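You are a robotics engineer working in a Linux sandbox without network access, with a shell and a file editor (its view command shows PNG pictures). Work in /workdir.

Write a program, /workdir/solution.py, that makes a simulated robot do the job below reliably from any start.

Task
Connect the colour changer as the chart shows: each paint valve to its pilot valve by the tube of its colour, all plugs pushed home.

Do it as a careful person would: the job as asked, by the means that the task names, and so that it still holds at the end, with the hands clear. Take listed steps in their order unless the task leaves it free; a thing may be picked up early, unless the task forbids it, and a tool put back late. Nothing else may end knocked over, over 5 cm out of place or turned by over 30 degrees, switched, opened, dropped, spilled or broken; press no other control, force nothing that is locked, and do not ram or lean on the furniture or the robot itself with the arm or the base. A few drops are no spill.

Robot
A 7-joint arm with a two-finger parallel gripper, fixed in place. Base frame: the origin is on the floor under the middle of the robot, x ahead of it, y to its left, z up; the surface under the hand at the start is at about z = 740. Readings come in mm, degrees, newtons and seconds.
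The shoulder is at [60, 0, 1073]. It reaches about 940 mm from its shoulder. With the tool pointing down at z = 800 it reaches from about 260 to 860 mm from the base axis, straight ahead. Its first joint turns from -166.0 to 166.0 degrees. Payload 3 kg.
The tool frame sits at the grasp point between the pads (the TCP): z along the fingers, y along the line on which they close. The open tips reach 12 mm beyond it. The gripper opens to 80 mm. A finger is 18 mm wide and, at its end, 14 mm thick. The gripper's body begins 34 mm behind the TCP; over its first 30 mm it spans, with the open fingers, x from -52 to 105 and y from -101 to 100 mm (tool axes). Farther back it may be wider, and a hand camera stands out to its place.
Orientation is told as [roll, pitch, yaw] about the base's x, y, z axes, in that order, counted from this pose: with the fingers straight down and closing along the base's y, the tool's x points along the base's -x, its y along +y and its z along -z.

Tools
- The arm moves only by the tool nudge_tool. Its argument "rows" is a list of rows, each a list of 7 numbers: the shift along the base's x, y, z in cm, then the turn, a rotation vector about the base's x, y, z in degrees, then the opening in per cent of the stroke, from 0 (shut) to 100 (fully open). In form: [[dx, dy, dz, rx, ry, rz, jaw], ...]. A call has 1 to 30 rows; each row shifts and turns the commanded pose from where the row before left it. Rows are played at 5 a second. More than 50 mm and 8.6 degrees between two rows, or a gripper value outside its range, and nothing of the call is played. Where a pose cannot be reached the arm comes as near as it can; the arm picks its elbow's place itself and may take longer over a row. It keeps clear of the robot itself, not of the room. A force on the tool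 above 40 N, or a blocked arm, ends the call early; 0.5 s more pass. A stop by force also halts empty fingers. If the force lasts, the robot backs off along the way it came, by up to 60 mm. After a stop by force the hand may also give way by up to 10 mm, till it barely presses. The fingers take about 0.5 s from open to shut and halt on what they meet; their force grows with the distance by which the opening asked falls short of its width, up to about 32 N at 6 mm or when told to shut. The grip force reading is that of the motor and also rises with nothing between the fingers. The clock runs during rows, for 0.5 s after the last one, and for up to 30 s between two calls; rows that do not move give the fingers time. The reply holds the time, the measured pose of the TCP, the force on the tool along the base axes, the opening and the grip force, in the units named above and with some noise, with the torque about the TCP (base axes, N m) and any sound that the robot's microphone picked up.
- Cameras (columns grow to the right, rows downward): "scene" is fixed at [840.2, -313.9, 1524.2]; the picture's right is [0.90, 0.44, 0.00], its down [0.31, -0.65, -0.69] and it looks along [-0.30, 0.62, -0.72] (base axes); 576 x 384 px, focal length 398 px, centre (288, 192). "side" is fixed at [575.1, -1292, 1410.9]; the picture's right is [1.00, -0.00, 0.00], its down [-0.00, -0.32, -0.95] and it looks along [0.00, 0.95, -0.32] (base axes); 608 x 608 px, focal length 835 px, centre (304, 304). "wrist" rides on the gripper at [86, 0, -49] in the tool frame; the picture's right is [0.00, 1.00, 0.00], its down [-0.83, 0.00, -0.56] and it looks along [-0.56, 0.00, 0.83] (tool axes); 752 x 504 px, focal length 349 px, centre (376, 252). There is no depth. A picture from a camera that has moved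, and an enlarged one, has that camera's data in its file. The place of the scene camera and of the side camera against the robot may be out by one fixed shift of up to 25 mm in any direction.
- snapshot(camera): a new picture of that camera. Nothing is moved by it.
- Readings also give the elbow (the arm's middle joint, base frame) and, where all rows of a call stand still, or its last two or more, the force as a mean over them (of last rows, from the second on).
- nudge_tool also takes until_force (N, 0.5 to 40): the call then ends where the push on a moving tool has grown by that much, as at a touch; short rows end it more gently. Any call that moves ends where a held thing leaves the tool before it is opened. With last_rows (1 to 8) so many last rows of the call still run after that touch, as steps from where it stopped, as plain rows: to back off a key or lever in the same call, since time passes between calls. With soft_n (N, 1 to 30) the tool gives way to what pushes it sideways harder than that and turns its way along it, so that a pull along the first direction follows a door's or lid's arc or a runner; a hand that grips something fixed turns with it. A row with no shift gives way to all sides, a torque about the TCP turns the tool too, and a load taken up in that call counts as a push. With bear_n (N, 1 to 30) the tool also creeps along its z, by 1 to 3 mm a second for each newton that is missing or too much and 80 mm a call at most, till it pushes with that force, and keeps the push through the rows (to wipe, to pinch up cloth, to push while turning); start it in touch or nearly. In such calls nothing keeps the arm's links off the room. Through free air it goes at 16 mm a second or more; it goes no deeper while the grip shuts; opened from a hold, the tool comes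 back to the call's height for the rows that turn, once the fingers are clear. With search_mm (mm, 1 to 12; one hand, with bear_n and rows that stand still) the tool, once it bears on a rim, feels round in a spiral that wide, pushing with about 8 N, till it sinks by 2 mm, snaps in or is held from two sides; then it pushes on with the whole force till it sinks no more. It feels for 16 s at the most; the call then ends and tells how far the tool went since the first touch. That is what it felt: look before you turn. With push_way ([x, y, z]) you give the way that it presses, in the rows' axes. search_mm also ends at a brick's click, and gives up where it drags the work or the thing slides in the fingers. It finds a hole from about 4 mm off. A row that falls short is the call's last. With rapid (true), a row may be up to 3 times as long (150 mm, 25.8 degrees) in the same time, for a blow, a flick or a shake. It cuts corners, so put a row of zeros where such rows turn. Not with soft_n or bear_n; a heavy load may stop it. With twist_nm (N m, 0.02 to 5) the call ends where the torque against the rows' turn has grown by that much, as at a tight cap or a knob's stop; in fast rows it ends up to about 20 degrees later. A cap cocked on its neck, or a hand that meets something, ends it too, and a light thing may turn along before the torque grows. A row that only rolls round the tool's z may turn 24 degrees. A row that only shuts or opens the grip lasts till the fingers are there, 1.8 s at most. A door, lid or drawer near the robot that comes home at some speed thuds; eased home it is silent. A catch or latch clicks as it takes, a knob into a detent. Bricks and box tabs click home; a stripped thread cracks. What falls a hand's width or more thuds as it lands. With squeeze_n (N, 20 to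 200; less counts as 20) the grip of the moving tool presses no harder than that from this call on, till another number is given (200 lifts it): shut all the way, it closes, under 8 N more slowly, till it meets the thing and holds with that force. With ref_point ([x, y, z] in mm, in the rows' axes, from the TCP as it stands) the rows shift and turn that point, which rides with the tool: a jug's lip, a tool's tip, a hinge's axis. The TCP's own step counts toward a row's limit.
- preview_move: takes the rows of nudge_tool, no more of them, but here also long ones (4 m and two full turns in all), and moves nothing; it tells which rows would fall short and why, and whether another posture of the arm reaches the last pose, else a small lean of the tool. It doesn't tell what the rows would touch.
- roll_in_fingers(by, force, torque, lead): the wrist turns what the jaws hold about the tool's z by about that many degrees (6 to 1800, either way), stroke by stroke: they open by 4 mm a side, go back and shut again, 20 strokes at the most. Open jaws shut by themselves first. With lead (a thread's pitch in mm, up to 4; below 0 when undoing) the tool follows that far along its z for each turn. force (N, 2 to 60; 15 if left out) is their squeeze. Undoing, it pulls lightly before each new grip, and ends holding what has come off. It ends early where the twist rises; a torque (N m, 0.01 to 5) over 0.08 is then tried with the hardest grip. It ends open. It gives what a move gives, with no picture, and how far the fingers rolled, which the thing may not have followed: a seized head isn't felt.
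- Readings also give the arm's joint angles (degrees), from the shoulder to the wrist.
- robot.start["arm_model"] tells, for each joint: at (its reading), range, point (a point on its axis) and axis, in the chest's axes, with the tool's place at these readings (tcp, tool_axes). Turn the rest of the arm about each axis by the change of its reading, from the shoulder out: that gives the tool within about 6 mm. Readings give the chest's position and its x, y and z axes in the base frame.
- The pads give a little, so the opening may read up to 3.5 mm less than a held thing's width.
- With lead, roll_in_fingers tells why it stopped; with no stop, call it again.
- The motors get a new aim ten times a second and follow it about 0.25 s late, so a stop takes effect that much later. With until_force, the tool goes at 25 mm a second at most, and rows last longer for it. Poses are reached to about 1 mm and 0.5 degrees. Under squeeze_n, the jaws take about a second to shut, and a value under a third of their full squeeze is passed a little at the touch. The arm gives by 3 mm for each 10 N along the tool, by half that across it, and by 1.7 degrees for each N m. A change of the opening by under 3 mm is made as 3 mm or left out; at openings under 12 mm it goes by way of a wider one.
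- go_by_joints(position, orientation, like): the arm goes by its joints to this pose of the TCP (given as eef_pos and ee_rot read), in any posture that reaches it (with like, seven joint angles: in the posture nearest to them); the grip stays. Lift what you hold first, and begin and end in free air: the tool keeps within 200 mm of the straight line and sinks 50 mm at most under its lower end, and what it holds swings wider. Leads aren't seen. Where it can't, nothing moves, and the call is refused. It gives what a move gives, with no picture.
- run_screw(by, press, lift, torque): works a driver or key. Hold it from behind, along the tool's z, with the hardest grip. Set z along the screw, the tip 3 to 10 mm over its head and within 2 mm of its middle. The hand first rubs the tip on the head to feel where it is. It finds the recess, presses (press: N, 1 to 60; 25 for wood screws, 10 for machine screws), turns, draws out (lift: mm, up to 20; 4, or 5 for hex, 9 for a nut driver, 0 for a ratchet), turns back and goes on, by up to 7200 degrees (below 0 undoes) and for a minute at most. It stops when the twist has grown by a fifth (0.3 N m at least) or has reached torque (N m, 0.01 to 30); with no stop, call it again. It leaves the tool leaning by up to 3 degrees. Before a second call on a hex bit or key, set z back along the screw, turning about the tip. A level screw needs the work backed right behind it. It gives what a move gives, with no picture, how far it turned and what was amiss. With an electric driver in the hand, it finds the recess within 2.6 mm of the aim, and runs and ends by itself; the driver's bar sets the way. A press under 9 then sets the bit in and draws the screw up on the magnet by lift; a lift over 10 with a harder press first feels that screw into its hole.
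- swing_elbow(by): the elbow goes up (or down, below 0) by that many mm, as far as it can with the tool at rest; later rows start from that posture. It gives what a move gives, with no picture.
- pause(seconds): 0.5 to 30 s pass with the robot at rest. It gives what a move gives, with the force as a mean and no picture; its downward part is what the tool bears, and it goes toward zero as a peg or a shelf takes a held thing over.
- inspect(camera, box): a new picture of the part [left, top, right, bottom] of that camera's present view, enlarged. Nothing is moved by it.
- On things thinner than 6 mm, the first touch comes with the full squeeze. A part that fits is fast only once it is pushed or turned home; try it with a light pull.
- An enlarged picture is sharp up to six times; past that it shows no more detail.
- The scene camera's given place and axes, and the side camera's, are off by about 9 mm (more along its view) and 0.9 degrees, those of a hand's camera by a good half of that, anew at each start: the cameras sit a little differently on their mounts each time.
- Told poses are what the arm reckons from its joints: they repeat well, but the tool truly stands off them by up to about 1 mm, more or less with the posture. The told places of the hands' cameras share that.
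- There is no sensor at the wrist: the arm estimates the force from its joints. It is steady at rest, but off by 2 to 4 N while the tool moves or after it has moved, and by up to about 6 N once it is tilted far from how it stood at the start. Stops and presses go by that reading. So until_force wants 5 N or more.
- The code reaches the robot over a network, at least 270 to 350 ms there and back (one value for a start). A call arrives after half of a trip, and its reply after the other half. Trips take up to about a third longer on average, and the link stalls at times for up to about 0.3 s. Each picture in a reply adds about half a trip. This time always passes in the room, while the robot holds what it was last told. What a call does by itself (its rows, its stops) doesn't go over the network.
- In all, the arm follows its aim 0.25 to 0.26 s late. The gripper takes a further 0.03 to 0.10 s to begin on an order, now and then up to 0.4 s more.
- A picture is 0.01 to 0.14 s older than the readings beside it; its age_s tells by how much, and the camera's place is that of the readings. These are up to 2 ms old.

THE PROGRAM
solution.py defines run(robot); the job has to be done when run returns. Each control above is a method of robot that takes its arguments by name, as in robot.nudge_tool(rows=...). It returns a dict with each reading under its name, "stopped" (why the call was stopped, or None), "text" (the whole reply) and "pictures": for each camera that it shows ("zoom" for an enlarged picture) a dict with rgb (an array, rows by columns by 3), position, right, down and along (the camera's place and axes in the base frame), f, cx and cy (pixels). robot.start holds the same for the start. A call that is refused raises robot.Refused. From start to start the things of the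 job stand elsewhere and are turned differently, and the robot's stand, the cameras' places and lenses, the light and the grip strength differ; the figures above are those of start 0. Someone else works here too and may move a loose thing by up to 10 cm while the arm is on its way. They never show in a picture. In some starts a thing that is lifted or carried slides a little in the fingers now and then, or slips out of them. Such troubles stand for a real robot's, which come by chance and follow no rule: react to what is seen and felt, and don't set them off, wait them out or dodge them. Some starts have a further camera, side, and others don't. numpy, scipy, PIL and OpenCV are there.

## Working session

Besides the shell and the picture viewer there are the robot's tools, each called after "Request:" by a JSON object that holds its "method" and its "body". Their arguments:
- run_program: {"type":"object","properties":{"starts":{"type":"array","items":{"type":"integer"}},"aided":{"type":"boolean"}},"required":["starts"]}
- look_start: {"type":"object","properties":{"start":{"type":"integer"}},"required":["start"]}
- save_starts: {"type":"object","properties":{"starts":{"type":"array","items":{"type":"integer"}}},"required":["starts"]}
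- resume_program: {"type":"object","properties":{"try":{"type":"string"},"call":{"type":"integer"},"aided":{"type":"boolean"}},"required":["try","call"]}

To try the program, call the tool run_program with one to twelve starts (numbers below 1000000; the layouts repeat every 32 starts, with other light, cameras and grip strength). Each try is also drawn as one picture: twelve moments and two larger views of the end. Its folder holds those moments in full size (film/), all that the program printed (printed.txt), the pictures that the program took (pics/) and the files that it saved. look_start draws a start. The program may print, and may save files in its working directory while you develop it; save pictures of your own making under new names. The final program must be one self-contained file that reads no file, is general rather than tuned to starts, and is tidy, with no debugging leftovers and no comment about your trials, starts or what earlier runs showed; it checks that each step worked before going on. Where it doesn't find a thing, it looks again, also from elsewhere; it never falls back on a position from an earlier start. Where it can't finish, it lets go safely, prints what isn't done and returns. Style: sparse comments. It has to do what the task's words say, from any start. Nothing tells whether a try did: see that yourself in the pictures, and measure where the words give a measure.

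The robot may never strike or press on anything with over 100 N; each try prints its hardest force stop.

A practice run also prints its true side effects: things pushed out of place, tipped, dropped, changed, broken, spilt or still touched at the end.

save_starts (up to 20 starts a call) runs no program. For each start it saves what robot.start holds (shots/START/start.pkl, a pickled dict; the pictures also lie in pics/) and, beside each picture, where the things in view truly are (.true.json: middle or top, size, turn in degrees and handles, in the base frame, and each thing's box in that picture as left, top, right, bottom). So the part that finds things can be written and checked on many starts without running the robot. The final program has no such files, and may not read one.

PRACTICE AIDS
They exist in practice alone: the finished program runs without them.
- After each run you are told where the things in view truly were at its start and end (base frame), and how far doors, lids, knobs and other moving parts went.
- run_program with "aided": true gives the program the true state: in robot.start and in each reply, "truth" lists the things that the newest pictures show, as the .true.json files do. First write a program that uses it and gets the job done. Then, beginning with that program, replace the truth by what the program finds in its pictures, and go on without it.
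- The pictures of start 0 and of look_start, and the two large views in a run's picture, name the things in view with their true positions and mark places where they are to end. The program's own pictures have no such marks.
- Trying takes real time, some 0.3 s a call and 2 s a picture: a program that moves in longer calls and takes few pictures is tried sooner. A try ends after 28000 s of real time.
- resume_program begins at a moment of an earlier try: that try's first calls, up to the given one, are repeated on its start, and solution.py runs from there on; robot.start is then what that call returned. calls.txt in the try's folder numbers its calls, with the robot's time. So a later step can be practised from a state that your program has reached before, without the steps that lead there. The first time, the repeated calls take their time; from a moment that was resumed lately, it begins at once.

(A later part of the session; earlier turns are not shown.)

```bash
cd /workdir && ls && ls dev src && wc -l src/*.py && cat dev/build.sh && cat src/h_job.py
```

```text
__pycache__
dev
pics
runs
shots
solution.py
src
start0
dev:
base.py
build.sh
c_socket_with_gap.py
cal.py
cal0.pkl
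devhooks.py
ed.py
exp1.py
lib.py
mont.py
seq.py
solution_013.py
src_010
src_012
src_013
stat.sh
t1.py
t10.py
t11.py
t12.py
t13.py
t14.py
t15.py
t16.py
t17.py
t18.py
t19.py
t2.py
t20.py
t21.py
t22.py
t23.py
t24.py
t3.py
t4.py
t5.py
t6.py
t7.py
t8.py
t9.py
tr.sh
u.py
zm.py

src:
a_core.py
b_fixture.py
c_see.py
c_socket.py
d_chart.py
e1_rod.py
e2_plan.py
f_arm.py
g_setup.py
h_job.py
  117 src/a_core.py
   75 src/b_fixture.py
  357 src/c_see.py
   32 src/c_socket.py
   73 src/d_chart.py
  101 src/e1_rod.py
  412 src/e2_plan.py
  144 src/f_arm.py
   51 src/g_setup.py
  291 src/h_job.py
 1653 total
#!/bin/bash
cd /workdir
if [ "$1" = final ]; then cat src/*.py | grep -v '# DEV$' > solution.py
else cat src/a_core.py dev/devhooks.py $(ls src/*.py | tail -n +2) > solution.py; fi
python3 -m py_compile solution.py && wc -l solution.py
def read_wiring(arm):
    """For each colour the y of its paint valve's socket and of its pilot valve's."""
    def sight(pos, lean):
        return Sight(arm.picture_from(np.array(pos), tool_axes(0, lean)), arm.frame, arm.mount)

    for back, aside, up in ((0, 0, 0), (20, 50, 20), (20, -50, 20), (-10, 0, 40), (40, 0, -10)):
        digits = pilot_digits([sight([-100 - back, y + aside / 3, 150], 22) for y in (-235, 235)])
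        pilots = digits is not None and read_chart(sight([-40 - back, aside, 325 + up], 35), digits)
        if pilots:
            return {colour: (y, PILOT_Y[pilots[colour]]) for colour, y in zip(COLOURS, PAINT_Y)}
    raise GiveUp("the chart could not be read")


class Job:
    def __init__(self, arm):
        self.arm = arm
        self.sockets = {}
        # Sockets whose plug is known to be in, was heard to snap, has had its last press
        self.seated, self.latched, self.pressed = set(), set(), set()
        self.looks = 0

    def sight(self, picture):
        return Sight(picture, self.arm.frame, self.arm.mount)

    def sweep(self, stations):
        stations = stations[::-1] if self.arm.pos[1] > 0 else stations
        return [self.sight(self.arm.picture_of(target, eye)) for target, eye in stations]

    def overhead(self):
        self.looks += 1
        ys = np.linspace(-370, 370, 8) + 20 * (self.looks % 3 - 1)
        sights = self.sweep([([-100, y, 0], [-205, y, 265]) if n % 2 else ([-85, y, 0], [-115, y, 290])
                             for n, y in enumerate(ys)])
        if any(self.seated.isdisjoint(pair) for pair in self.sockets.values()):
            sights += self.sweep([([-250, y, 0], [-260, y, 290] if n % 2 else [-330, y, 265])
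                                  for n, y in enumerate(np.linspace(-340, 340, 5))])
        return sights

    def aslant(self):
        ys = np.linspace(-420, 420, 10) + 20 * (self.looks % 3 - 1)
        return self.sweep([([-110, y, 0], [-250, 0.9 * y, 175]) if n % 2 else ([-160, y, 0], [-190, 0.8 * y, 300])
                           for n, y in enumerate(ys)])

    def holds_plug(self):
        return 9 < self.arm.width < 13.5

    def let_go(self, opening=14):
        """Opens the fingers and rises; where a tube hangs on them, it sinks again and tries beside."""
        arm = self.arm
        if arm.opening < 5:
            arm.move(opening=max(arm.width + 7.5, opening))
        clear = arm.pos - 55 * arm.axes[:, 2]
        arm.move(clear, step=15)
        for aside in (0, 30, -30):
            arm.move(clear + aside * arm.axes[:, 1], opening=80)
            if arm.move(np.r_[arm.pos[:2], max(clear[2], 130)], until_force=12):
                break

    def offset_seen(self, move):
        """How far to the side the thing to be grasped now lies; None if it is not there."""
        plug, grasp = move.plug, move.grasp
        sight, side = self.sight(self.arm.picture()), grasp.axes[:, 1]
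        if move.by_tube:
            offsets = np.arange(-5, 5.1, 0.5)
            mask = sight.sample(sight.masks[plug.colour], grasp.spot + offsets[:, None] * side) / 255
            LOG("hover tube", mask.max(), mask @ offsets / (mask.sum() + 1e-6))  # DEV
            return side * np.clip(mask @ offsets / mask.sum(), -2, 2) if mask.max() > 0.3 else None
        pose, support = fit_plug([sight], plug.colour, plug.pose,
                                 lambda pose: (pose - plug.pose) * [0.3, 0.3, 1, 0.1, 0.5])
        aside, score = (pose[:3] - plug.pos) @ side, plug_score([sight] * 2, plug.colour, plug.pose)
        LOG("hover", pose - plug.pose, aside, support, score)  # DEV
        if support < 0.3 or score < 0.2 or abs(aside) > 3.5 or abs(pose[3] - plug.pose[3]) > 12:
            return None
        return side * aside

    def pick(self, move):
        arm, grasp = self.arm, move.grasp
        arm.travel(np.r_[grasp.hover[:2], 150], grasp.axes)
        offset = self.offset_seen(move) if arm.settle(grasp.hover, grasp.axes) else None
        if offset is None:
            return False
        pos = grasp.pos + offset
        arm.move(opening=grasp.opening)
        arm.ease_to(pos - move.by_tube * 2 * UP, grasp.axes)
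        LOG("down", arm.pos - pos, arm.force)  # DEV
        if move.by_tube:
            arm.move(arm.pos + 0.9 * UP)
        if np.linalg.norm(arm.pos - pos) < 3:
            arm.move(opening=1.5 * move.by_tube, rest=1)
            LOG("shut", arm.width)  # DEV
            if 2 < arm.width < 6.5 if move.by_tube else self.holds_plug():
                return True
        self.let_go()
        return False

    def lay_down(self, opening=14):
        arm = self.arm
        arm.ease_to(np.r_[arm.pos[:2], 17])
        self.let_go(opening)

    def shift(self, move):
        """Lays the held plug or tube elsewhere; where it snags, it is eased back and put down."""
        arm, lifted = self.arm, np.ptp(move.places[:, 2]) > 0
        if move.plug.socket is not None:
            self.seated.discard(move.plug.socket)
            self.latched.discard(move.plug.socket)
            arm.move(arm.pos - [25, 0, 0], step=4)
        if not arm.follow(move.poses(), step=20, until_force=11):
            LOG("SNAG", arm.pos, arm.force)  # DEV
            back = move.places[0] - arm.pos
            arm.move(arm.pos + back * (1 if lifted else min(30 / (np.linalg.norm(back) + 1), 1)), step=20)
            lifted = False
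        LOG("shifted", self.arm.pos, self.arm.force, self.arm.width)  # DEV
        self.lay_down(40 if lifted else 14)

    def push(self, line, lead, rises=(0,)):
        """Keeps the arm's aim so far ahead along the socket's line until the plug gives no more."""
        arm = self.arm
        for _ in range(4):
            x = arm.pos[0]
            way = [(x + 4, 0)] + [(min(x + lead, -4), rise) for rise in rises]
            arm.follow([(np.array([aim, line[1], line[2] + rise]), None) for aim, rise in way], step=2.5, rest=1)
            LOG("push", arm.pos, arm.force, arm.width, arm.heard, bool(arm.reading["stopped"]))  # DEV
            if arm.pos[0] < x + 0.8:
                break
            if "snap" in arm.heard:
                lead, rises = 8, (0,)

    def push_home(self, y, line):
        """Pushes the held plug home, rocking it if it binds, and opens the fingers."""
        arm = self.arm
        self.push(line, 11)
        if "snap" not in arm.heard and y not in self.latched:
            LOG("ROCK")  # DEV
            self.push(line, 13.5, (0, 2.5, -2.5, 0))
        if "snap" in arm.heard:
            self.latched.add(y)
            self.seated.add(y)
        arm.move(arm.pos + [1, 0, 0], step=5)
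        arm.move(opening=max(arm.width + 7, 19))

    def press(self, y):
        """Takes a fresh grip on the plug in a socket and pushes it home; False if none is felt."""
        arm, grasp = self.arm, seated_grasp(y)
        arm.ease_to(grasp.pos, grasp.axes)
        if np.linalg.norm(arm.pos - grasp.pos) > 3:
            return False
        arm.move(opening=0, rest=1)
        arm.heard.discard("snap")
        LOG("press", y, arm.pos, arm.width)  # DEV
        if not 9 < arm.width < 17:
            return False
        self.push_home(y, arm.pos)
        return True

    def last_press(self, y):
        arm, grasp = self.arm, seated_grasp(y)
        arm.travel(np.r_[grasp.hover[:2], 150], grasp.axes)
        if not (arm.settle(grasp.hover, grasp.axes, opening=grasp.opening) and self.press(y)):
            LOG("NOT FELT", y)  # DEV
            self.seated.discard(y)
        elif y in self.latched:
            self.pressed.add(y)
        self.let_go()

    def probe(self, mouth):
        """How far the held plug's pin goes in from that place of the tool."""
        arm, near = self.arm, mouth - [6, 0, 0]
        arm.follow([(np.r_[near[0] - 5, line[1:]], None) for line in (arm.pos, mouth)], step=8)
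        arm.settle(near, step=8)
        if abs(arm.pos - near)[1:].max() > 0.5:
            arm.settle(near)
        for _ in range(2):
            arm.move(mouth + [9, 0, 0], step=2, until_force=12)
            LOG("entry", arm.pos - mouth, arm.force, bool(arm.reading["stopped"]))  # DEV
            if arm.pos[0] > mouth[0] + 4:
                break
        return arm.pos[0] - mouth[0]

    def enter(self, move):
        """Sets the held plug's pin into its socket; returns a point on the line to push along, or None."""
        arm, grasp, y, axes = self.arm, move.grasp, move.socket, tool_axes(0, LEAN)
        ahead = ((move.plug.pos - grasp.pos) @ heading(grasp.yaw, grasp.lean - LEAN)
                 + abs(wrap(grasp.yaw - move.plug.pose[3])) / 8)
        held = np.array([ahead, 0, -GRIP_ABOVE])
        front = np.array([-14 - PLUG_TIP, y, SOCKET_Z - 17]) - held
        arm.move(np.r_[front[:2], 65], axes)
        for rises in ((0, 2.4, -2.4, 4.8), (0, -4.8, 1.2, -1.2, 7.2)):
            if not arm.settle(front, axes, step=12) or not self.holds_plug():
                return None
            close_up = arm.robot.inspect(camera="wrist", box=BETWEEN_FINGERS)["pictures"]["zoom"]
            plug, hole = find_held(arm.view(close_up), arm.pos + held, y)
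            mouth, line = (arm.pos + hole - plug.along(part) for part in (PLUG_TIP, -3.0))
            depths = []
            for rise in rises:
                depths.append(self.probe(mouth + rise * UP))
                if depths[-1] > min(4.5, min(depths) + 3.5) or "snap" in arm.heard:
                    return line
                if np.ptp(depths) > 3.5 and self.probe(mouth + rises[np.argmax(depths)] * UP) > min(depths) + 3:
                    return line
                LOG("MISS")  # DEV
            arm.move(mouth - [12, 0, 0], step=5)
        return None

    def connect(self, move):
        arm, y = self.arm, move.socket
        carried = arm.follow(move.poses(), step=20) and self.holds_plug()
        line = self.enter(move) if carried else None
        if line is not None:
            self.latched.discard(y)
            self.push_home(y, line)
            for _ in range(2):
                if y not in self.latched: LOG("NO SNAP")  # DEV
                if y in self.latched or not self.press(y):
                    break
            self.let_go()
        elif arm.width > 2:
            LOG("ENTER FAILED" if carried else "CARRY FAILED", arm.width, arm.reading["stopped"])  # DEV
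            if carried:
                arm.follow(move.poses()[::-1] + [(move.grasp.pos + 20 * UP, None)], step=20)
            self.lay_down()
        else:
            LOG("LOST")  # DEV
            self.let_go()

    def survey(self, planner):
        """Looks the bench over and returns the next move, or None."""
        if "pop" in self.arm.heard:
            LOG("POP")  # DEV
            self.seated.clear()
            self.pressed.clear()
        self.arm.heard.clear()
        sights, found = [], []
        for look in (self.overhead, self.aslant):
            more = look()
            sights += more
            found = find_plugs(more, self.sockets, self.seated, found)
            plugs = join_up(sights, found)
            SAVE("survey", (self.arm.frame, self.arm.mount, [(p.colour, p.pose, p.tube, p.socket, p.score, p.under) for p in plugs]))  # DEV
            LOG("survey" if look == self.overhead else "SURVEY2", len(found), "seated", sum(p.socket is not None for p in plugs), "latched", len(self.latched))  # DEV
            move = planner.choose(plugs)
            if len(found) == len(SOCKET_Y) or move and move.socket is not None:
                break
        self.seated = {plug.socket for plug in found} - {None}
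        return move

    def work(self):
        arm = self.arm
        calibrate(arm, find_changer(arm))
        self.sockets = read_wiring(arm)
        planner, idle = Planner(arm, self.sockets), 0
        while idle < 5 and len(planner.tried) < 90:
            move = self.survey(planner)
            idle = 0 if move else idle + 1
            if move:
                if not move.socket: LOG("predict", *[p.pose for p in move.after])  # DEV
                LOG("PICK" if move.socket else "LIFT" if len(move.way) > 2 else "DRAG", move.plug.colour, move.plug.pose, "to", move.socket or np.array(move.way[-1]), move.grasp.pos, move.grasp.yaw, move.grasp.lean, move.by_tube, "cost", move.cost, move.grasp.cost)  # DEV
                planner.tried.append(move)
                self.pressed.clear()
                if not self.pick(move):
                    LOG("PICK FAILED")  # DEV
                    continue
                if move.socket is None:
                    self.shift(move)
                else:
                    self.connect(move)
            elif self.seated == set(SOCKET_Y):
                if self.pressed == self.seated:
                    return
                for y in sorted(self.seated - self.pressed):
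                    self.last_press(y)
        raise GiveUp("no further plug could be brought home")


def run(robot):
    robot = Counted(robot)  # DEV
    arm = Arm(robot)
    job = Job(arm)
    try:
        job.work()
        for y in (235, 68, -68, -235): arm.picture_of([-10, y, 40], [-60, y, 235]), robot.inspect(camera="wrist", box=[216, 200, 536, 304])  # DEV
        print("All eight tubes are connected as the chart shows.")
    except (GiveUp, robot.Refused) as reason:
        if arm.opening < 5 and arm.pos[0] < -40:
            job.lay_down()
        elif arm.pos[2] < 100:
            job.let_go()
        arm.move(np.r_[arm.pos[:2], max(arm.pos[2], 180)])
        home = job.latched & job.seated
        left = [colour for colour in COLOURS if not home.issuperset(job.sockets.get(colour, [None]))]
        print(f"Not done: {', '.join(left) or 'the last check of the plugs'} ({reason}).")
```

```bash
cd /workdir && cat src/e2_plan.py
```

```text
LEAN, CARRY_Z = 25.0, 75.0
GRIP_BACK, GRIP_ABOVE, PRESS_X = 5.5, 9.2, -23.0
BLOCKED, BURIED = 3.5, 6.0
HAND = np.array([(x * u, y * v, z) for u in (-1, 1) for v in (-1, -0.5, 0, 0.5, 1)
                 for x, y, z in ((9, 28, 12), (10, 40, -24), (20, 102, -34), (20, 102, -70), (28, 102, -110))]
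                + [(x, y * v, z) for v in (-1, 0, 1)
                   for x, y, z in ((-52, 17, -48), (-52, 17, -86), (98, 45, -49), (113, 45, -70))])

# The hand's way in laying out a hanging tube that is held by its bow or by a plug: (ahead, aside, z)
LAY_BY_BOW = np.array([(230, 0, 340), (230, 0, 225), (150, 0, 180), (75, 0, 120), (25, 0, 55), (0, 0, 30)])
LAY_BY_PLUG = np.array([(230, -50, 450), (230, -50, 405), (100, -50, 310), (-20, -50, 210), (-20, 50, 160),
                        (90, 55, 90), (180, 55, 30)])


class Grasp:
    """spot: the point to be held; pos: the tool's place."""

    def __init__(self, spot, pos, yaw, lean, opening, cost):
        self.spot, self.pos, self.yaw, self.lean, self.opening, self.cost = spot, pos, yaw, lean, opening, cost

    @property
    def axes(self):
        return tool_axes(self.yaw, self.lean)

    @property
    def hover(self):
        return self.pos - 65 * self.axes[:, 2]


class Move:
    """Takes a plug to a socket or, without one, lays plug or tube elsewhere; way: (x, y, yaw) corners."""

    def __init__(self, plug, grasp, way, cost, socket=None, by_tube=False, heights=CARRY_Z):
        self.plug, self.grasp, self.way, self.cost = plug, grasp, np.array(way), cost
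        self.socket, self.by_tube = socket, by_tube
        self.places = np.c_[self.way[:, :2], np.broadcast_to(heights, len(way))]
        self.before = self.after = None
        self.twist, self.hindrances = 0.0, {}

    def poses(self):
        return list(zip(self.places, tool_axes(self.way[:, 2], self.grasp.lean)))


def seated_grasp(y):
    return Grasp(seat(y)[:3], np.array([PRESS_X, y, SOCKET_Z + GRIP_ABOVE - 1]), 0, LEAN, 19, 0)


def plug_beads(plug):
    """Obstacles are rows of (x, y, z, radius, rigid)."""
    stations = np.arange(-20, 24, 3.0)
    radii = np.interp(stations, [-22, -14, -10, 10, 14], [3, 4.5, PLUG_R, PLUG_R, 2.5])
    return np.c_[plug.along(stations), radii, np.full(len(radii), plug.socket is not None)]


def tube_beads(plug):
    index = np.arange(len(plug.tube))
    return np.c_[plug.tube.clip([-1e4, -1e4, TUBE_R]), np.full(len(index), TUBE_R),
                 (index < 2) & (plug.socket is not None)]


def beads(plugs):
    rows = [part(plug) for plug in plugs for part in (plug_beads, tube_beads)]
    return np.vstack(rows + [[-999.0, 0, 0, 0, 0]])


def far_end(plug):
    """Beads of the mate and of the tube beyond this plug's trace."""
    return np.vstack([plug_beads(plug.mate), tube_beads(plug.mate)[:max(68 - len(plug.tube), 0)]])


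def lowest(lean):
    """The tool's height at which the fingertips just clear the bench."""
    return 12 * np.cos(np.radians(lean)) + 9 * np.sin(np.radians(abs(lean))) + 1


def crowding(pos, axes, opening, things, doubt=0.0):
    """Cost of what the fingers would meet on their way in to each of several grasps."""
    x, y, z = np.moveaxis((things[:, :3] - pos[:, None]) @ axes, -1, 0)

    def gap(thickness):
        outside = np.stack([abs(x) - 9, abs(y) - opening[:, None] / 2 - thickness, z - 12])
        return np.linalg.norm(outside.clip(0), axis=0) + outside.max(0).clip(None, 0) - things[:, 3]

    tip, flank = gap(14.5), gap(14.5 + 12 * ramp(z, -6, -24))
    room = np.where(things[:, 4] > 0, flank, tip + 2 * ramp(things[:, 2], 10, 20)).min(1)
    return (0.7 * (3 - room).clip(0) + 0.05 * (-flank.min(1)).clip(0)
            + 0.3 * ramp(room, 10, 0) + doubt * ramp(room, 25, 3))


def hand_cost(arm, pos, axes):
    points = pos[:, None] + HAND @ axes.swapaxes(1, 2)
    height = changer_height(points, 3)
    hits = ((height > 0) & (points[..., 2] < height + 3)).any(1)
    return np.where(hits | (arm.stretch(pos, axes) > REACH), np.inf, 0)


def wrist_cost(arm, pos, yaw):
    """Grows as the hand turns aside, steeply toward the ends of the last joint's range."""
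    return (yaw / 125) ** 2 + ((yaw - yaw_of(-arm.inward(pos)) - 35) / 130) ** 8


def laid(plug, chain, socket=None, on_top=False):
    """The two plugs as they would lie with the chain, the first one in that socket or loose."""
    line = resample(chain[2:-2], int(TUBE_LENGTH / TUBE_STEP) + 1)
    droop = (SOCKET_Z - TUBE_R) * np.cos(np.pi / 2 * ramp(TUBE_STEP * np.arange(len(line)), 0, 120)) ** 2
    tube = np.c_[line, 4 + droop * (socket is not None) + droop[::-1] * (plug.mate.socket is not None)]
    pair = []
    for joints, own, y in ((chain, tube, socket), (chain[::-1], tube[::-1], plug.mate.socket)):
        pose = [*(0.1 * joints[0] + 0.9 * joints[1]), PLUG_R, yaw_of(joints[0] - joints[2]), 0]
        pair.append(Plug(plug.colour, pose if y is None else seat(y)))
        pair[-1].tube, pair[-1].socket, pair[-1].score, pair[-1].doubt = own, y, 1.0, 0.9
        pair[-1].under = set() if on_top else plug.under
    pair[0].mate, pair[1].mate = pair[1], pair[0]
    return tuple(pair)


def threading(move, pair):
    """Cost of lifting a plug out through a connected tube's bow, which is then drawn along to the socket."""
    bow = cv2.convexHull(np.vstack([end.tube for end in pair])[:, :2].astype(np.float32))
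    inside = cv2.pointPolygonTest(bow, move.plug.along(PLUG_TAIL)[:2].tolist(), False) > 0
    return 2.5 * inside * ramp(sum(abs(end.socket - move.socket) for end in pair), 235, 330)


def swept(chain, result, others):
    """How many other tubes a chain would brush on its way from one lie to the next."""
    trail = np.linspace(chain, result, 15)
    trail = trail[np.linalg.norm(trail - chain, axis=-1) > 12]
    return len({plug.colour for plug in others if (cdist(plug.tube[:, :2], trail) < 8).any()
                or (cdist(plug.along(np.array([-10, 5, 20]))[:, :2], trail) < 11).any()})


def anchored(plug):
    return [] if plug.mate.socket is None else [LINKS - 2, LINKS - 1, LINKS]


class Planner:
    """Chooses moves that leave the other loose plugs free to be grasped."""

    def __init__(self, arm, sockets):
        self.arm, self.sockets = arm, sockets
        self.tried = []

    def best(self, colour, spot, pos, yaw, lean, opening, cost, things, doubt=0.0):
        axes = tool_axes(yaw, lean)
        things = things[np.linalg.norm(things[:, :2] - spot[:2], axis=1).argsort()[:150]]
        cost = cost + crowding(pos, axes, opening, things, doubt) + hand_cost(self.arm, pos, axes)
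        for move in self.tried:
            if move.plug.colour == colour and np.linalg.norm((move.grasp.spot - spot)[:2]) < 12:
                cost = cost + 0.7 + (abs(yaw - move.grasp.yaw) < 7)
        i = cost.argmin()
        return Grasp(spot, pos[i], yaw[i], lean[i], opening[i], cost[i])

    def plug_grasp(self, plug, others, doubt=0.0):
        """The best grasp from which a plug can be pushed home."""
        things = np.vstack([others, tube_beads(plug)[6:], far_end(plug)])
        close = things[abs(things[:, :2] - plug.pos[:2]).max(1) < 35]
        offsets = close[:, None, :3] - plug.along(np.arange(-20, 25, 4.0))
        covered = (np.linalg.norm(offsets[..., :2], axis=-1) < close[:, 3:4] + 3) & (offsets[..., 2] > 2)
        tilt = np.clip(plug.pose[4], -35, 4) if abs(plug.pose[4]) > 3.5 else 0
        skew, back, lean = grid(np.arange(-40, 41, 10), [3, GRIP_BACK, 8.5], LEAN + tilt).reshape(-1, 3).T
        yaw, slant = plug.pose[3] + skew, np.radians(abs(skew))
        pos = plug.along(2 - back) - 2 * heading(yaw, tilt) + GRIP_ABOVE * heading(yaw, tilt + 90)
        flat = tilt == 0 and plug.pos[2] < PLUG_R + 2
        pos[:, 2] = np.maximum(0 if flat else pos[:, 2], lowest(lean))
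        opening = 2 * (PLUG_R / np.cos(slant) + 11 * np.tan(slant) + 2.5)
        cost = ((skew / 28) ** 2 + abs(back - GRIP_BACK) / 8 + wrist_cost(self.arm, pos, yaw) + abs(tilt) / 30
                + ((plug.pose[4] - tilt) / 7) ** 2 + 1.5 * covered.any())
        return self.best(plug.colour, plug.pos, pos, yaw, lean, opening, cost, things, doubt)

    def shifting_grasp(self, colour, spot, direction, radius, things):
        """The best grasp of a plug or tube that is only to be laid elsewhere."""
        skew, turn, lean = grid([-40, -20, 0, 20, 40], [0, 180], [0, LEAN]).reshape(-1, 3).T
        yaw, slant = wrap(direction + skew + turn), np.radians(abs(skew))
        pos = spot + (lean / 12)[:, None] * heading(yaw)
        pos[:, 2] = np.maximum(lowest(lean), spot[2] + 6)
        opening = 2 * (radius / np.cos(slant) + 9 * np.tan(slant) + 4)
        straightened = wrist_cost(self.arm, pos, yaw - direction).clip(0, 3)
        cost = (skew / 45) ** 2 + 0.5 * (wrist_cost(self.arm, pos, yaw) + straightened) + lean / 50
        return self.best(colour, spot, pos, yaw, lean, opening, cost, things)

    def insertion(self, plug, y, others=()):
        grasp = self.plug_grasp(plug, beads(others), plug.doubt)
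        x0, y0 = grasp.hover[:2]
        out = min(x0, -70, -25 - 105 * np.sin(np.radians(min(abs(grasp.yaw), 90))))
        way = [(x0, y0, grasp.yaw), (out, y0, grasp.yaw), (-70, y, 0)]
        return Move(plug, grasp, way, grasp.cost if plug.score else np.inf, socket=y)

    def insertions(self, pair):
        """All insertions that can follow from a tube's lie, with the lie that each leaves."""
        moves = []
        for plug in pair:
            for y in self.sockets[plug.colour]:
                if plug.socket is not None or plug.mate.socket == y:
                    continue
                move, chain = self.insertion(plug, y), chain_of(plug)
                way = [(*move.grasp.pos[:2], plug.pose[3]), *move.way, (-PLUG_SHOULDER - GRIP_BACK, y, 0)]
                chain = slide(chain, [0, 1, 2], anchored(plug), ride(chain[:3], [way], 15))[0]
                move.before, move.after = pair, laid(plug, chain, y)
                if plug.mate.socket is None:
                    half_turn = 180 * np.sign(2 * y - sum(self.sockets[plug.colour]))
                    move.twist = 8 * (abs(bends(chain).sum() - half_turn) > 180) + 4 * coiled(chain)
                    move.after[1].score = plug.mate.score
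                moves += [move] + self.insertions(move.after)
        return moves

    def hindrance(self, move, pair):
        """What another tube, lying so, adds to the cost of an insertion."""
        plug = move.plug
        if pair not in move.hindrances:
            things, extra = beads(pair), 0.0
            if move.cost < BLOCKED and np.linalg.norm(things[:, :2] - plug.pos[:2], axis=1).min() < 55:
                cost = self.plug_grasp(plug, things, max(plug.doubt, pair[0].doubt)).cost
                extra = np.clip(cost - move.cost, 0, BLOCKED)
            if None not in (pair[0].socket, pair[1].socket):
                extra += threading(move, pair)
            if pair[0].colour in plug.under and plug.mate.socket is None:
                interlaced = plug.colour in pair[0].under
                extra += BLOCKED if interlaced else 1.5 * (pair[0].socket is pair[1].socket is None)
            move.hindrances[pair] = extra
        return move.hindrances[pair]

    def order(self, pairs, moves):
        """Beam search for the cheapest order: its total, and (move, cost, the other tubes then) per step."""
        lies = list(pairs) + [move.after for move in moves]
        before = np.array([lies.index(move.before) for move in moves])
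        table = np.array([[self.hindrance(move, lie) if lie[0].colour != move.plug.colour else 0
                           for move in moves] for lie in lies])
        own, twist = np.array([(min(move.cost, BLOCKED), move.twist) for move in moves]).T
        hold = np.array([move.plug.mate.socket is not None for move in moves])
        begun = np.array([(one.socket is None) != (other.socket is None) for one, other in lies], float)
        states, totals = (np.arange(len(lies)) < len(pairs))[None], np.zeros(1)
        history = []
        for step in range(sum(plug.socket is None for pair in pairs for plug in pair)):
            costs = own + states @ table
            costs = np.where(costs < BLOCKED, costs, BURIED + hold + 0.2 * (costs - BLOCKED))
            parent, chosen = np.nonzero(states[:, before])
            urgency = np.where(costs < BLOCKED, 1.01, 0.995) ** step
            left_waiting = (states @ begun)[:, None] - hold
            sums = totals[parent] + (costs * urgency + twist + 2.5 * left_waiting)[parent, chosen]
            rank = sums.argsort()[:4000]
            parent, chosen, sums = parent[rank], chosen[rank], sums[rank]
            grown, every = states[parent], np.arange(len(parent))
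            grown[every, before[chosen]], grown[every, len(pairs) + chosen] = False, True
            keep = np.sort(np.unique(grown @ 2 ** np.arange(len(lies)), return_index=True)[1])
            history.append((states, costs, parent[keep], chosen[keep]))
            states, totals = grown[keep], sums[keep]
        plan, i = [], 0
        for states, costs, parent, chosen in history[::-1]:
            move, cost, i = moves[chosen[i]], costs[parent[i], chosen[i]], parent[i]
            others = [plug for k in np.flatnonzero(states[i]) if lies[k] is not move.before for plug in lies[k]]
            plan.insert(0, (move, cost, others))
        return totals[0], plan

    def handles(self, plug, others):
        """Up to three places near a plug to shift it by: (grasp, held joints, whether on the tube)."""
        found = []
        if plug.score:
            things = np.vstack([others, far_end(plug), tube_beads(plug)[6:]])
            grasp = self.shifting_grasp(plug.colour, plug.pos, plug.pose[3], PLUG_R, things)
            found.append((grasp.cost - 0.5, grasp, [0, 1, 2], False))
        for end in (plug, plug.mate):
            own, rest = tube_beads(end), np.vstack([others, far_end(end), plug_beads(end)])
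            for i in range(2, len(own) - 3, 2):
                arc = TUBE_STEP * i if end is plug else TUBE_LENGTH - TUBE_STEP * i
                if end is plug or arc > TUBE_STEP * len(plug.tube):
                    things = np.vstack([rest, own[:max(i - 7, 0)], own[i + 8:]])
                    direction, joint = yaw_of(own[i - 1] - own[i + 1]), 2 + int(arc / LINK)
                    grasp = self.shifting_grasp(plug.colour, own[i, :3], direction, TUBE_R, things)
                    found.append((grasp.cost + arc / 80, grasp, [joint, joint + 1], True))
        chosen = []
        for _, grasp, joints, by_tube in sorted(found, key=lambda item: item[0]):
            if grasp.cost < 2 * BURIED and all(abs(joints[0] - other[1][0]) > 2 for other in chosen):
                chosen.append((grasp, joints, by_tube))
        return chosen[:3]

    def shifts(self, plug, handle, others):
        """Moves that lay a plug elsewhere by one handle, costed without regard to how it then lies."""
        (grasp, joints, by_tube), chain, things = handle, chain_of(plug), beads(others)
        start, was_coiled = np.r_[grasp.pos[:2], grasp.yaw], coiled(chain)
        straighten = np.clip(-yaw_of(chain[joints[0]] - chain[joints[-1]]), -90 - grasp.yaw, 170 - grasp.yaw)
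        turns = [0, straighten] if joints[0] < 7 and abs(straighten) > 25 else [0]
        ends = start + grid(np.arange(-160, 81, 40), np.arange(-180, 181, 45), turns).reshape(-1, 3)
        slack = LINK * (LINKS - 1.5 - joints[-1]) - 25 if anchored(plug) else np.inf
        ends = ends[(abs(ends[:, :2] - [-165, 0]) < [105, 420]).all(1) & (abs(ends - start).max(1) > 20)
                    & (np.linalg.norm(ends[:, :2] - chain[-3], axis=1) < slack)]
        if len(ends) == 0:
            return
        steps = ride(chain[joints], [[start, end] for end in ends], 10)
        for end, result in zip(ends, slide(chain, joints, anchored(plug), steps)):
            path = np.linspace(start, end, 12)
            beside = np.linalg.norm(things[:, None, :2] - path[:, :2], axis=-1).min(1) < 30
            height = max([30, grasp.pos[2], *(things[beside, 2] + things[beside, 3] + 20)])
            places = np.c_[path[:, :2], np.r_[np.full(11, height), 16]]
            cost = 2 + grasp.cost + 0.5 * by_tube + joints[0] / 12 + np.linalg.norm(end - start) / 250
            cost += hand_cost(self.arm, places, tool_axes(path[:, 2], grasp.lean)).max()
            cost += (-235 - result[[1, -2], 0]).clip(0).sum() / 10 + (-300 - result[:, 0]).clip(0).mean() / 15
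            pushed = joints[0] > 3 and (result[1] - chain[1]) @ plug.axis[:2] > 10
            if cost < np.inf and not pushed:
                backward = (start - end)[:2] @ unit(chain[joints[0]] - chain[joints[-1]])
                cost += np.interp(swept(chain, result, others), [0, 1, 2, 4], [0, 0.8, 2.6, 4])
                cost += 2 * coiled(result) + was_coiled + bool(plug.under) * 2 * ramp(backward, 0, 120)
                move = Move(plug, grasp, [start, end], cost + (plug.mate.socket is None), None, by_tube, height)
                move.after = laid(plug, result)
                yield move

    def promising_shifts(self, plug, others_now, others_then):
        later = beads(others_then)

        def promise(move):
            costs = [self.plug_grasp(end, later, 1.5).cost for end in move.after if end.socket is None]
            if costs[0] >= BLOCKED:
                move.cost += 2 + (move.after[0].pos[0] - plug.pos[0]) / 40
            return move.cost + sum(cost if cost < BLOCKED else BURIED for cost in costs)

        for handle in self.handles(plug, beads(others_now)):
            yield from sorted(self.shifts(plug, handle, others_now), key=promise)[:3]

    def lifting_handles(self, plug, others):
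        """Where to lift a whole tube by: (cost, plug, grasp, held part's direction, arc along the tube or None)."""
        if plug.mate.socket is not None:
            tries = [move.plug.mate.socket for move in self.tried[::-1] if move.plug.colour == plug.colour]
            cost = max(9 - 2 * (tries + [None]).index(None) - 4 * coiled(chain_of(plug)), 0)
            yield cost, plug.mate, seated_grasp(plug.mate.socket), 0, None
            return
        for end in (plug, plug.mate):
            own, rest = tube_beads(end), np.vstack([others, far_end(end)])
            if end.score:
                grasp = self.shifting_grasp(end.colour, end.pos, end.pose[3], PLUG_R, np.vstack([rest, own[6:]]))
                yield grasp.cost + 2.5, end, grasp, end.pose[3], None
            for i in range(24, min(len(own) - 3, 49), 2):
                things = np.vstack([rest, plug_beads(end), own[:i - 7], own[i + 8:]])
                direction, arc = yaw_of(own[i - 1] - own[i + 1]), TUBE_STEP * i
                grasp = self.shifting_grasp(end.colour, own[i, :3], direction, TUBE_R, things)
                yield grasp.cost + ((arc - TUBE_LENGTH / 2) / 45) ** 2, end, grasp, direction, arc

    def lifts(self, plug, others):
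        """Moves that lift a tube clear of all others and lay it out afresh."""
        things = beads(others)
        base, plug, grasp, direction, arc = min(self.lifting_handles(plug, things), key=lambda item: item[0])
        chain, by_tube = chain_of(plug), arc is not None
        side, middle = handedness(chain), np.minimum(chain.mean(0), [-120, np.inf])
        way = (LAY_BY_BOW if by_tube else LAY_BY_PLUG) * [1, side, 1]
        bow = plain_bow(28 * side, arc - TUBE_LENGTH / 2) if by_tube else plain_bow(50 * side, 0)
        rise = [(*grasp.hover[:2], grasp.yaw), (*middle, grasp.yaw), (*middle, grasp.yaw)]
        heights = [grasp.hover[2], 200, way[0, 2], *way[:, 2]]
        for x, y, facing in grid([-280, -240], np.arange(-420, 421, 20), np.arange(-60, 61, 20)).reshape(-1, 3):
            path, result = (points @ turn_z(facing)[:2, :2].T + [x, y] for points in (way[:, :2], bow))
            if abs(path[0, 1]) > 500 or path[0, 0] > (-50 if abs(path[0, 1]) < 370 else 0):
                continue
            yaw = wrap(grasp.yaw + facing + 90 * side * by_tube - direction - 35) + 35
            move = Move(plug, grasp, rise + [(*place, yaw) for place in path], 0, None, by_tube, heights)
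            room = cdist(np.vstack([result, path[0]]), things[:, :2]).min(1)
            move.cost = (2.5 + base + hand_cost(self.arm, move.places, tool_axes(move.way[:, 2], grasp.lean)).max()
                         + wrist_cost(self.arm, move.places[-1], yaw) / 2 + abs(y - np.mean(self.sockets[plug.colour])) / 400
                         + 2 * ramp(room, 25, 8).mean() + 1.5 * ramp(room[[0, 1, -3, -2, -1]].min(), 40, 10))
            if move.cost < 3 * BURIED:
                move.after = laid(plug, result, on_top=True)
                yield move

    def promising_lifts(self, plug, others_now, others_then):
        later, chosen = beads(others_then), []

        def promise(move):
            return move.cost + sum(min(self.plug_grasp(end, later, 1.5).cost, BURIED) for end in move.after)

        for move in sorted(sorted(self.lifts(plug, others_now), key=lambda move: move.cost)[:60], key=promise):
            if all(np.linalg.norm(move.after[0].pos - other.after[0].pos) > 60 for other in chosen):
                chosen.append(move)
        return chosen[:5]

    def choose(self, plugs):
        """The next move, or None."""
        pairs = {plug.colour: (plug, plug.mate) for plug in plugs}
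        options = {colour: self.insertions(pair) for colour, pair in pairs.items()}
        if not any(options.values()):
            return None
        total, plan = self.order(pairs.values(), sum(options.values(), []))
        LOG("plan", round(total, 1), " ".join(f"{m.plug.colour[:3]}{m.socket:.0f}:{c + m.twist:.1f}" for m, c, _ in plan))  # DEV

        def others(colour):
            return [plug for plug in plugs if plug.colour != colour]

        stuck, choices, lifted = [], [], set()
        for move, cost, others_then in plan:
            colour = move.plug.colour
            plug = move.plug if move.before is pairs[colour] else next(
                first.plug.mate for first, _, _ in plan if first.after is move.before)
            if cost + move.twist >= BLOCKED:
                stuck.append((plug, others_then))
            if plug is move.plug and not choices:
                direct = self.insertion(plug, move.socket, others(colour))
                if direct.cost < BLOCKED:
                    choices.append((total + 4 * (move is not plan[0][0]), direct))
                elif cost < BLOCKED:
                    stuck.append((plug, others_then))
        for plug, others_then in stuck[:3]:
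            around = others(plug.colour), others_then
            lifts = [] if plug.colour in lifted else self.promising_lifts(plug, *around)
            lifted.add(plug.colour)
            for move in [*self.promising_shifts(plug, *around), *lifts]:
                lies = {**pairs, plug.colour: move.after}
                moves = {**options, plug.colour: self.insertions(move.after)}
                gain = total - self.order(lies.values(), sum(moves.values(), []))[0]
                chance = 1 - 0.75 * ramp(move.grasp.cost, 2, 5)
                choices.append((total + move.cost - min(gain, chance * gain), move))
        first = plan[0][0]
        tight = self.insertion(first.plug, first.socket, others(first.plug.colour))
        if BLOCKED <= tight.cost < BURIED:
            choices.append((total + tight.cost - BLOCKED, tight))
        return min(choices, key=lambda choice: choice[0], default=(0, None))[1]
```

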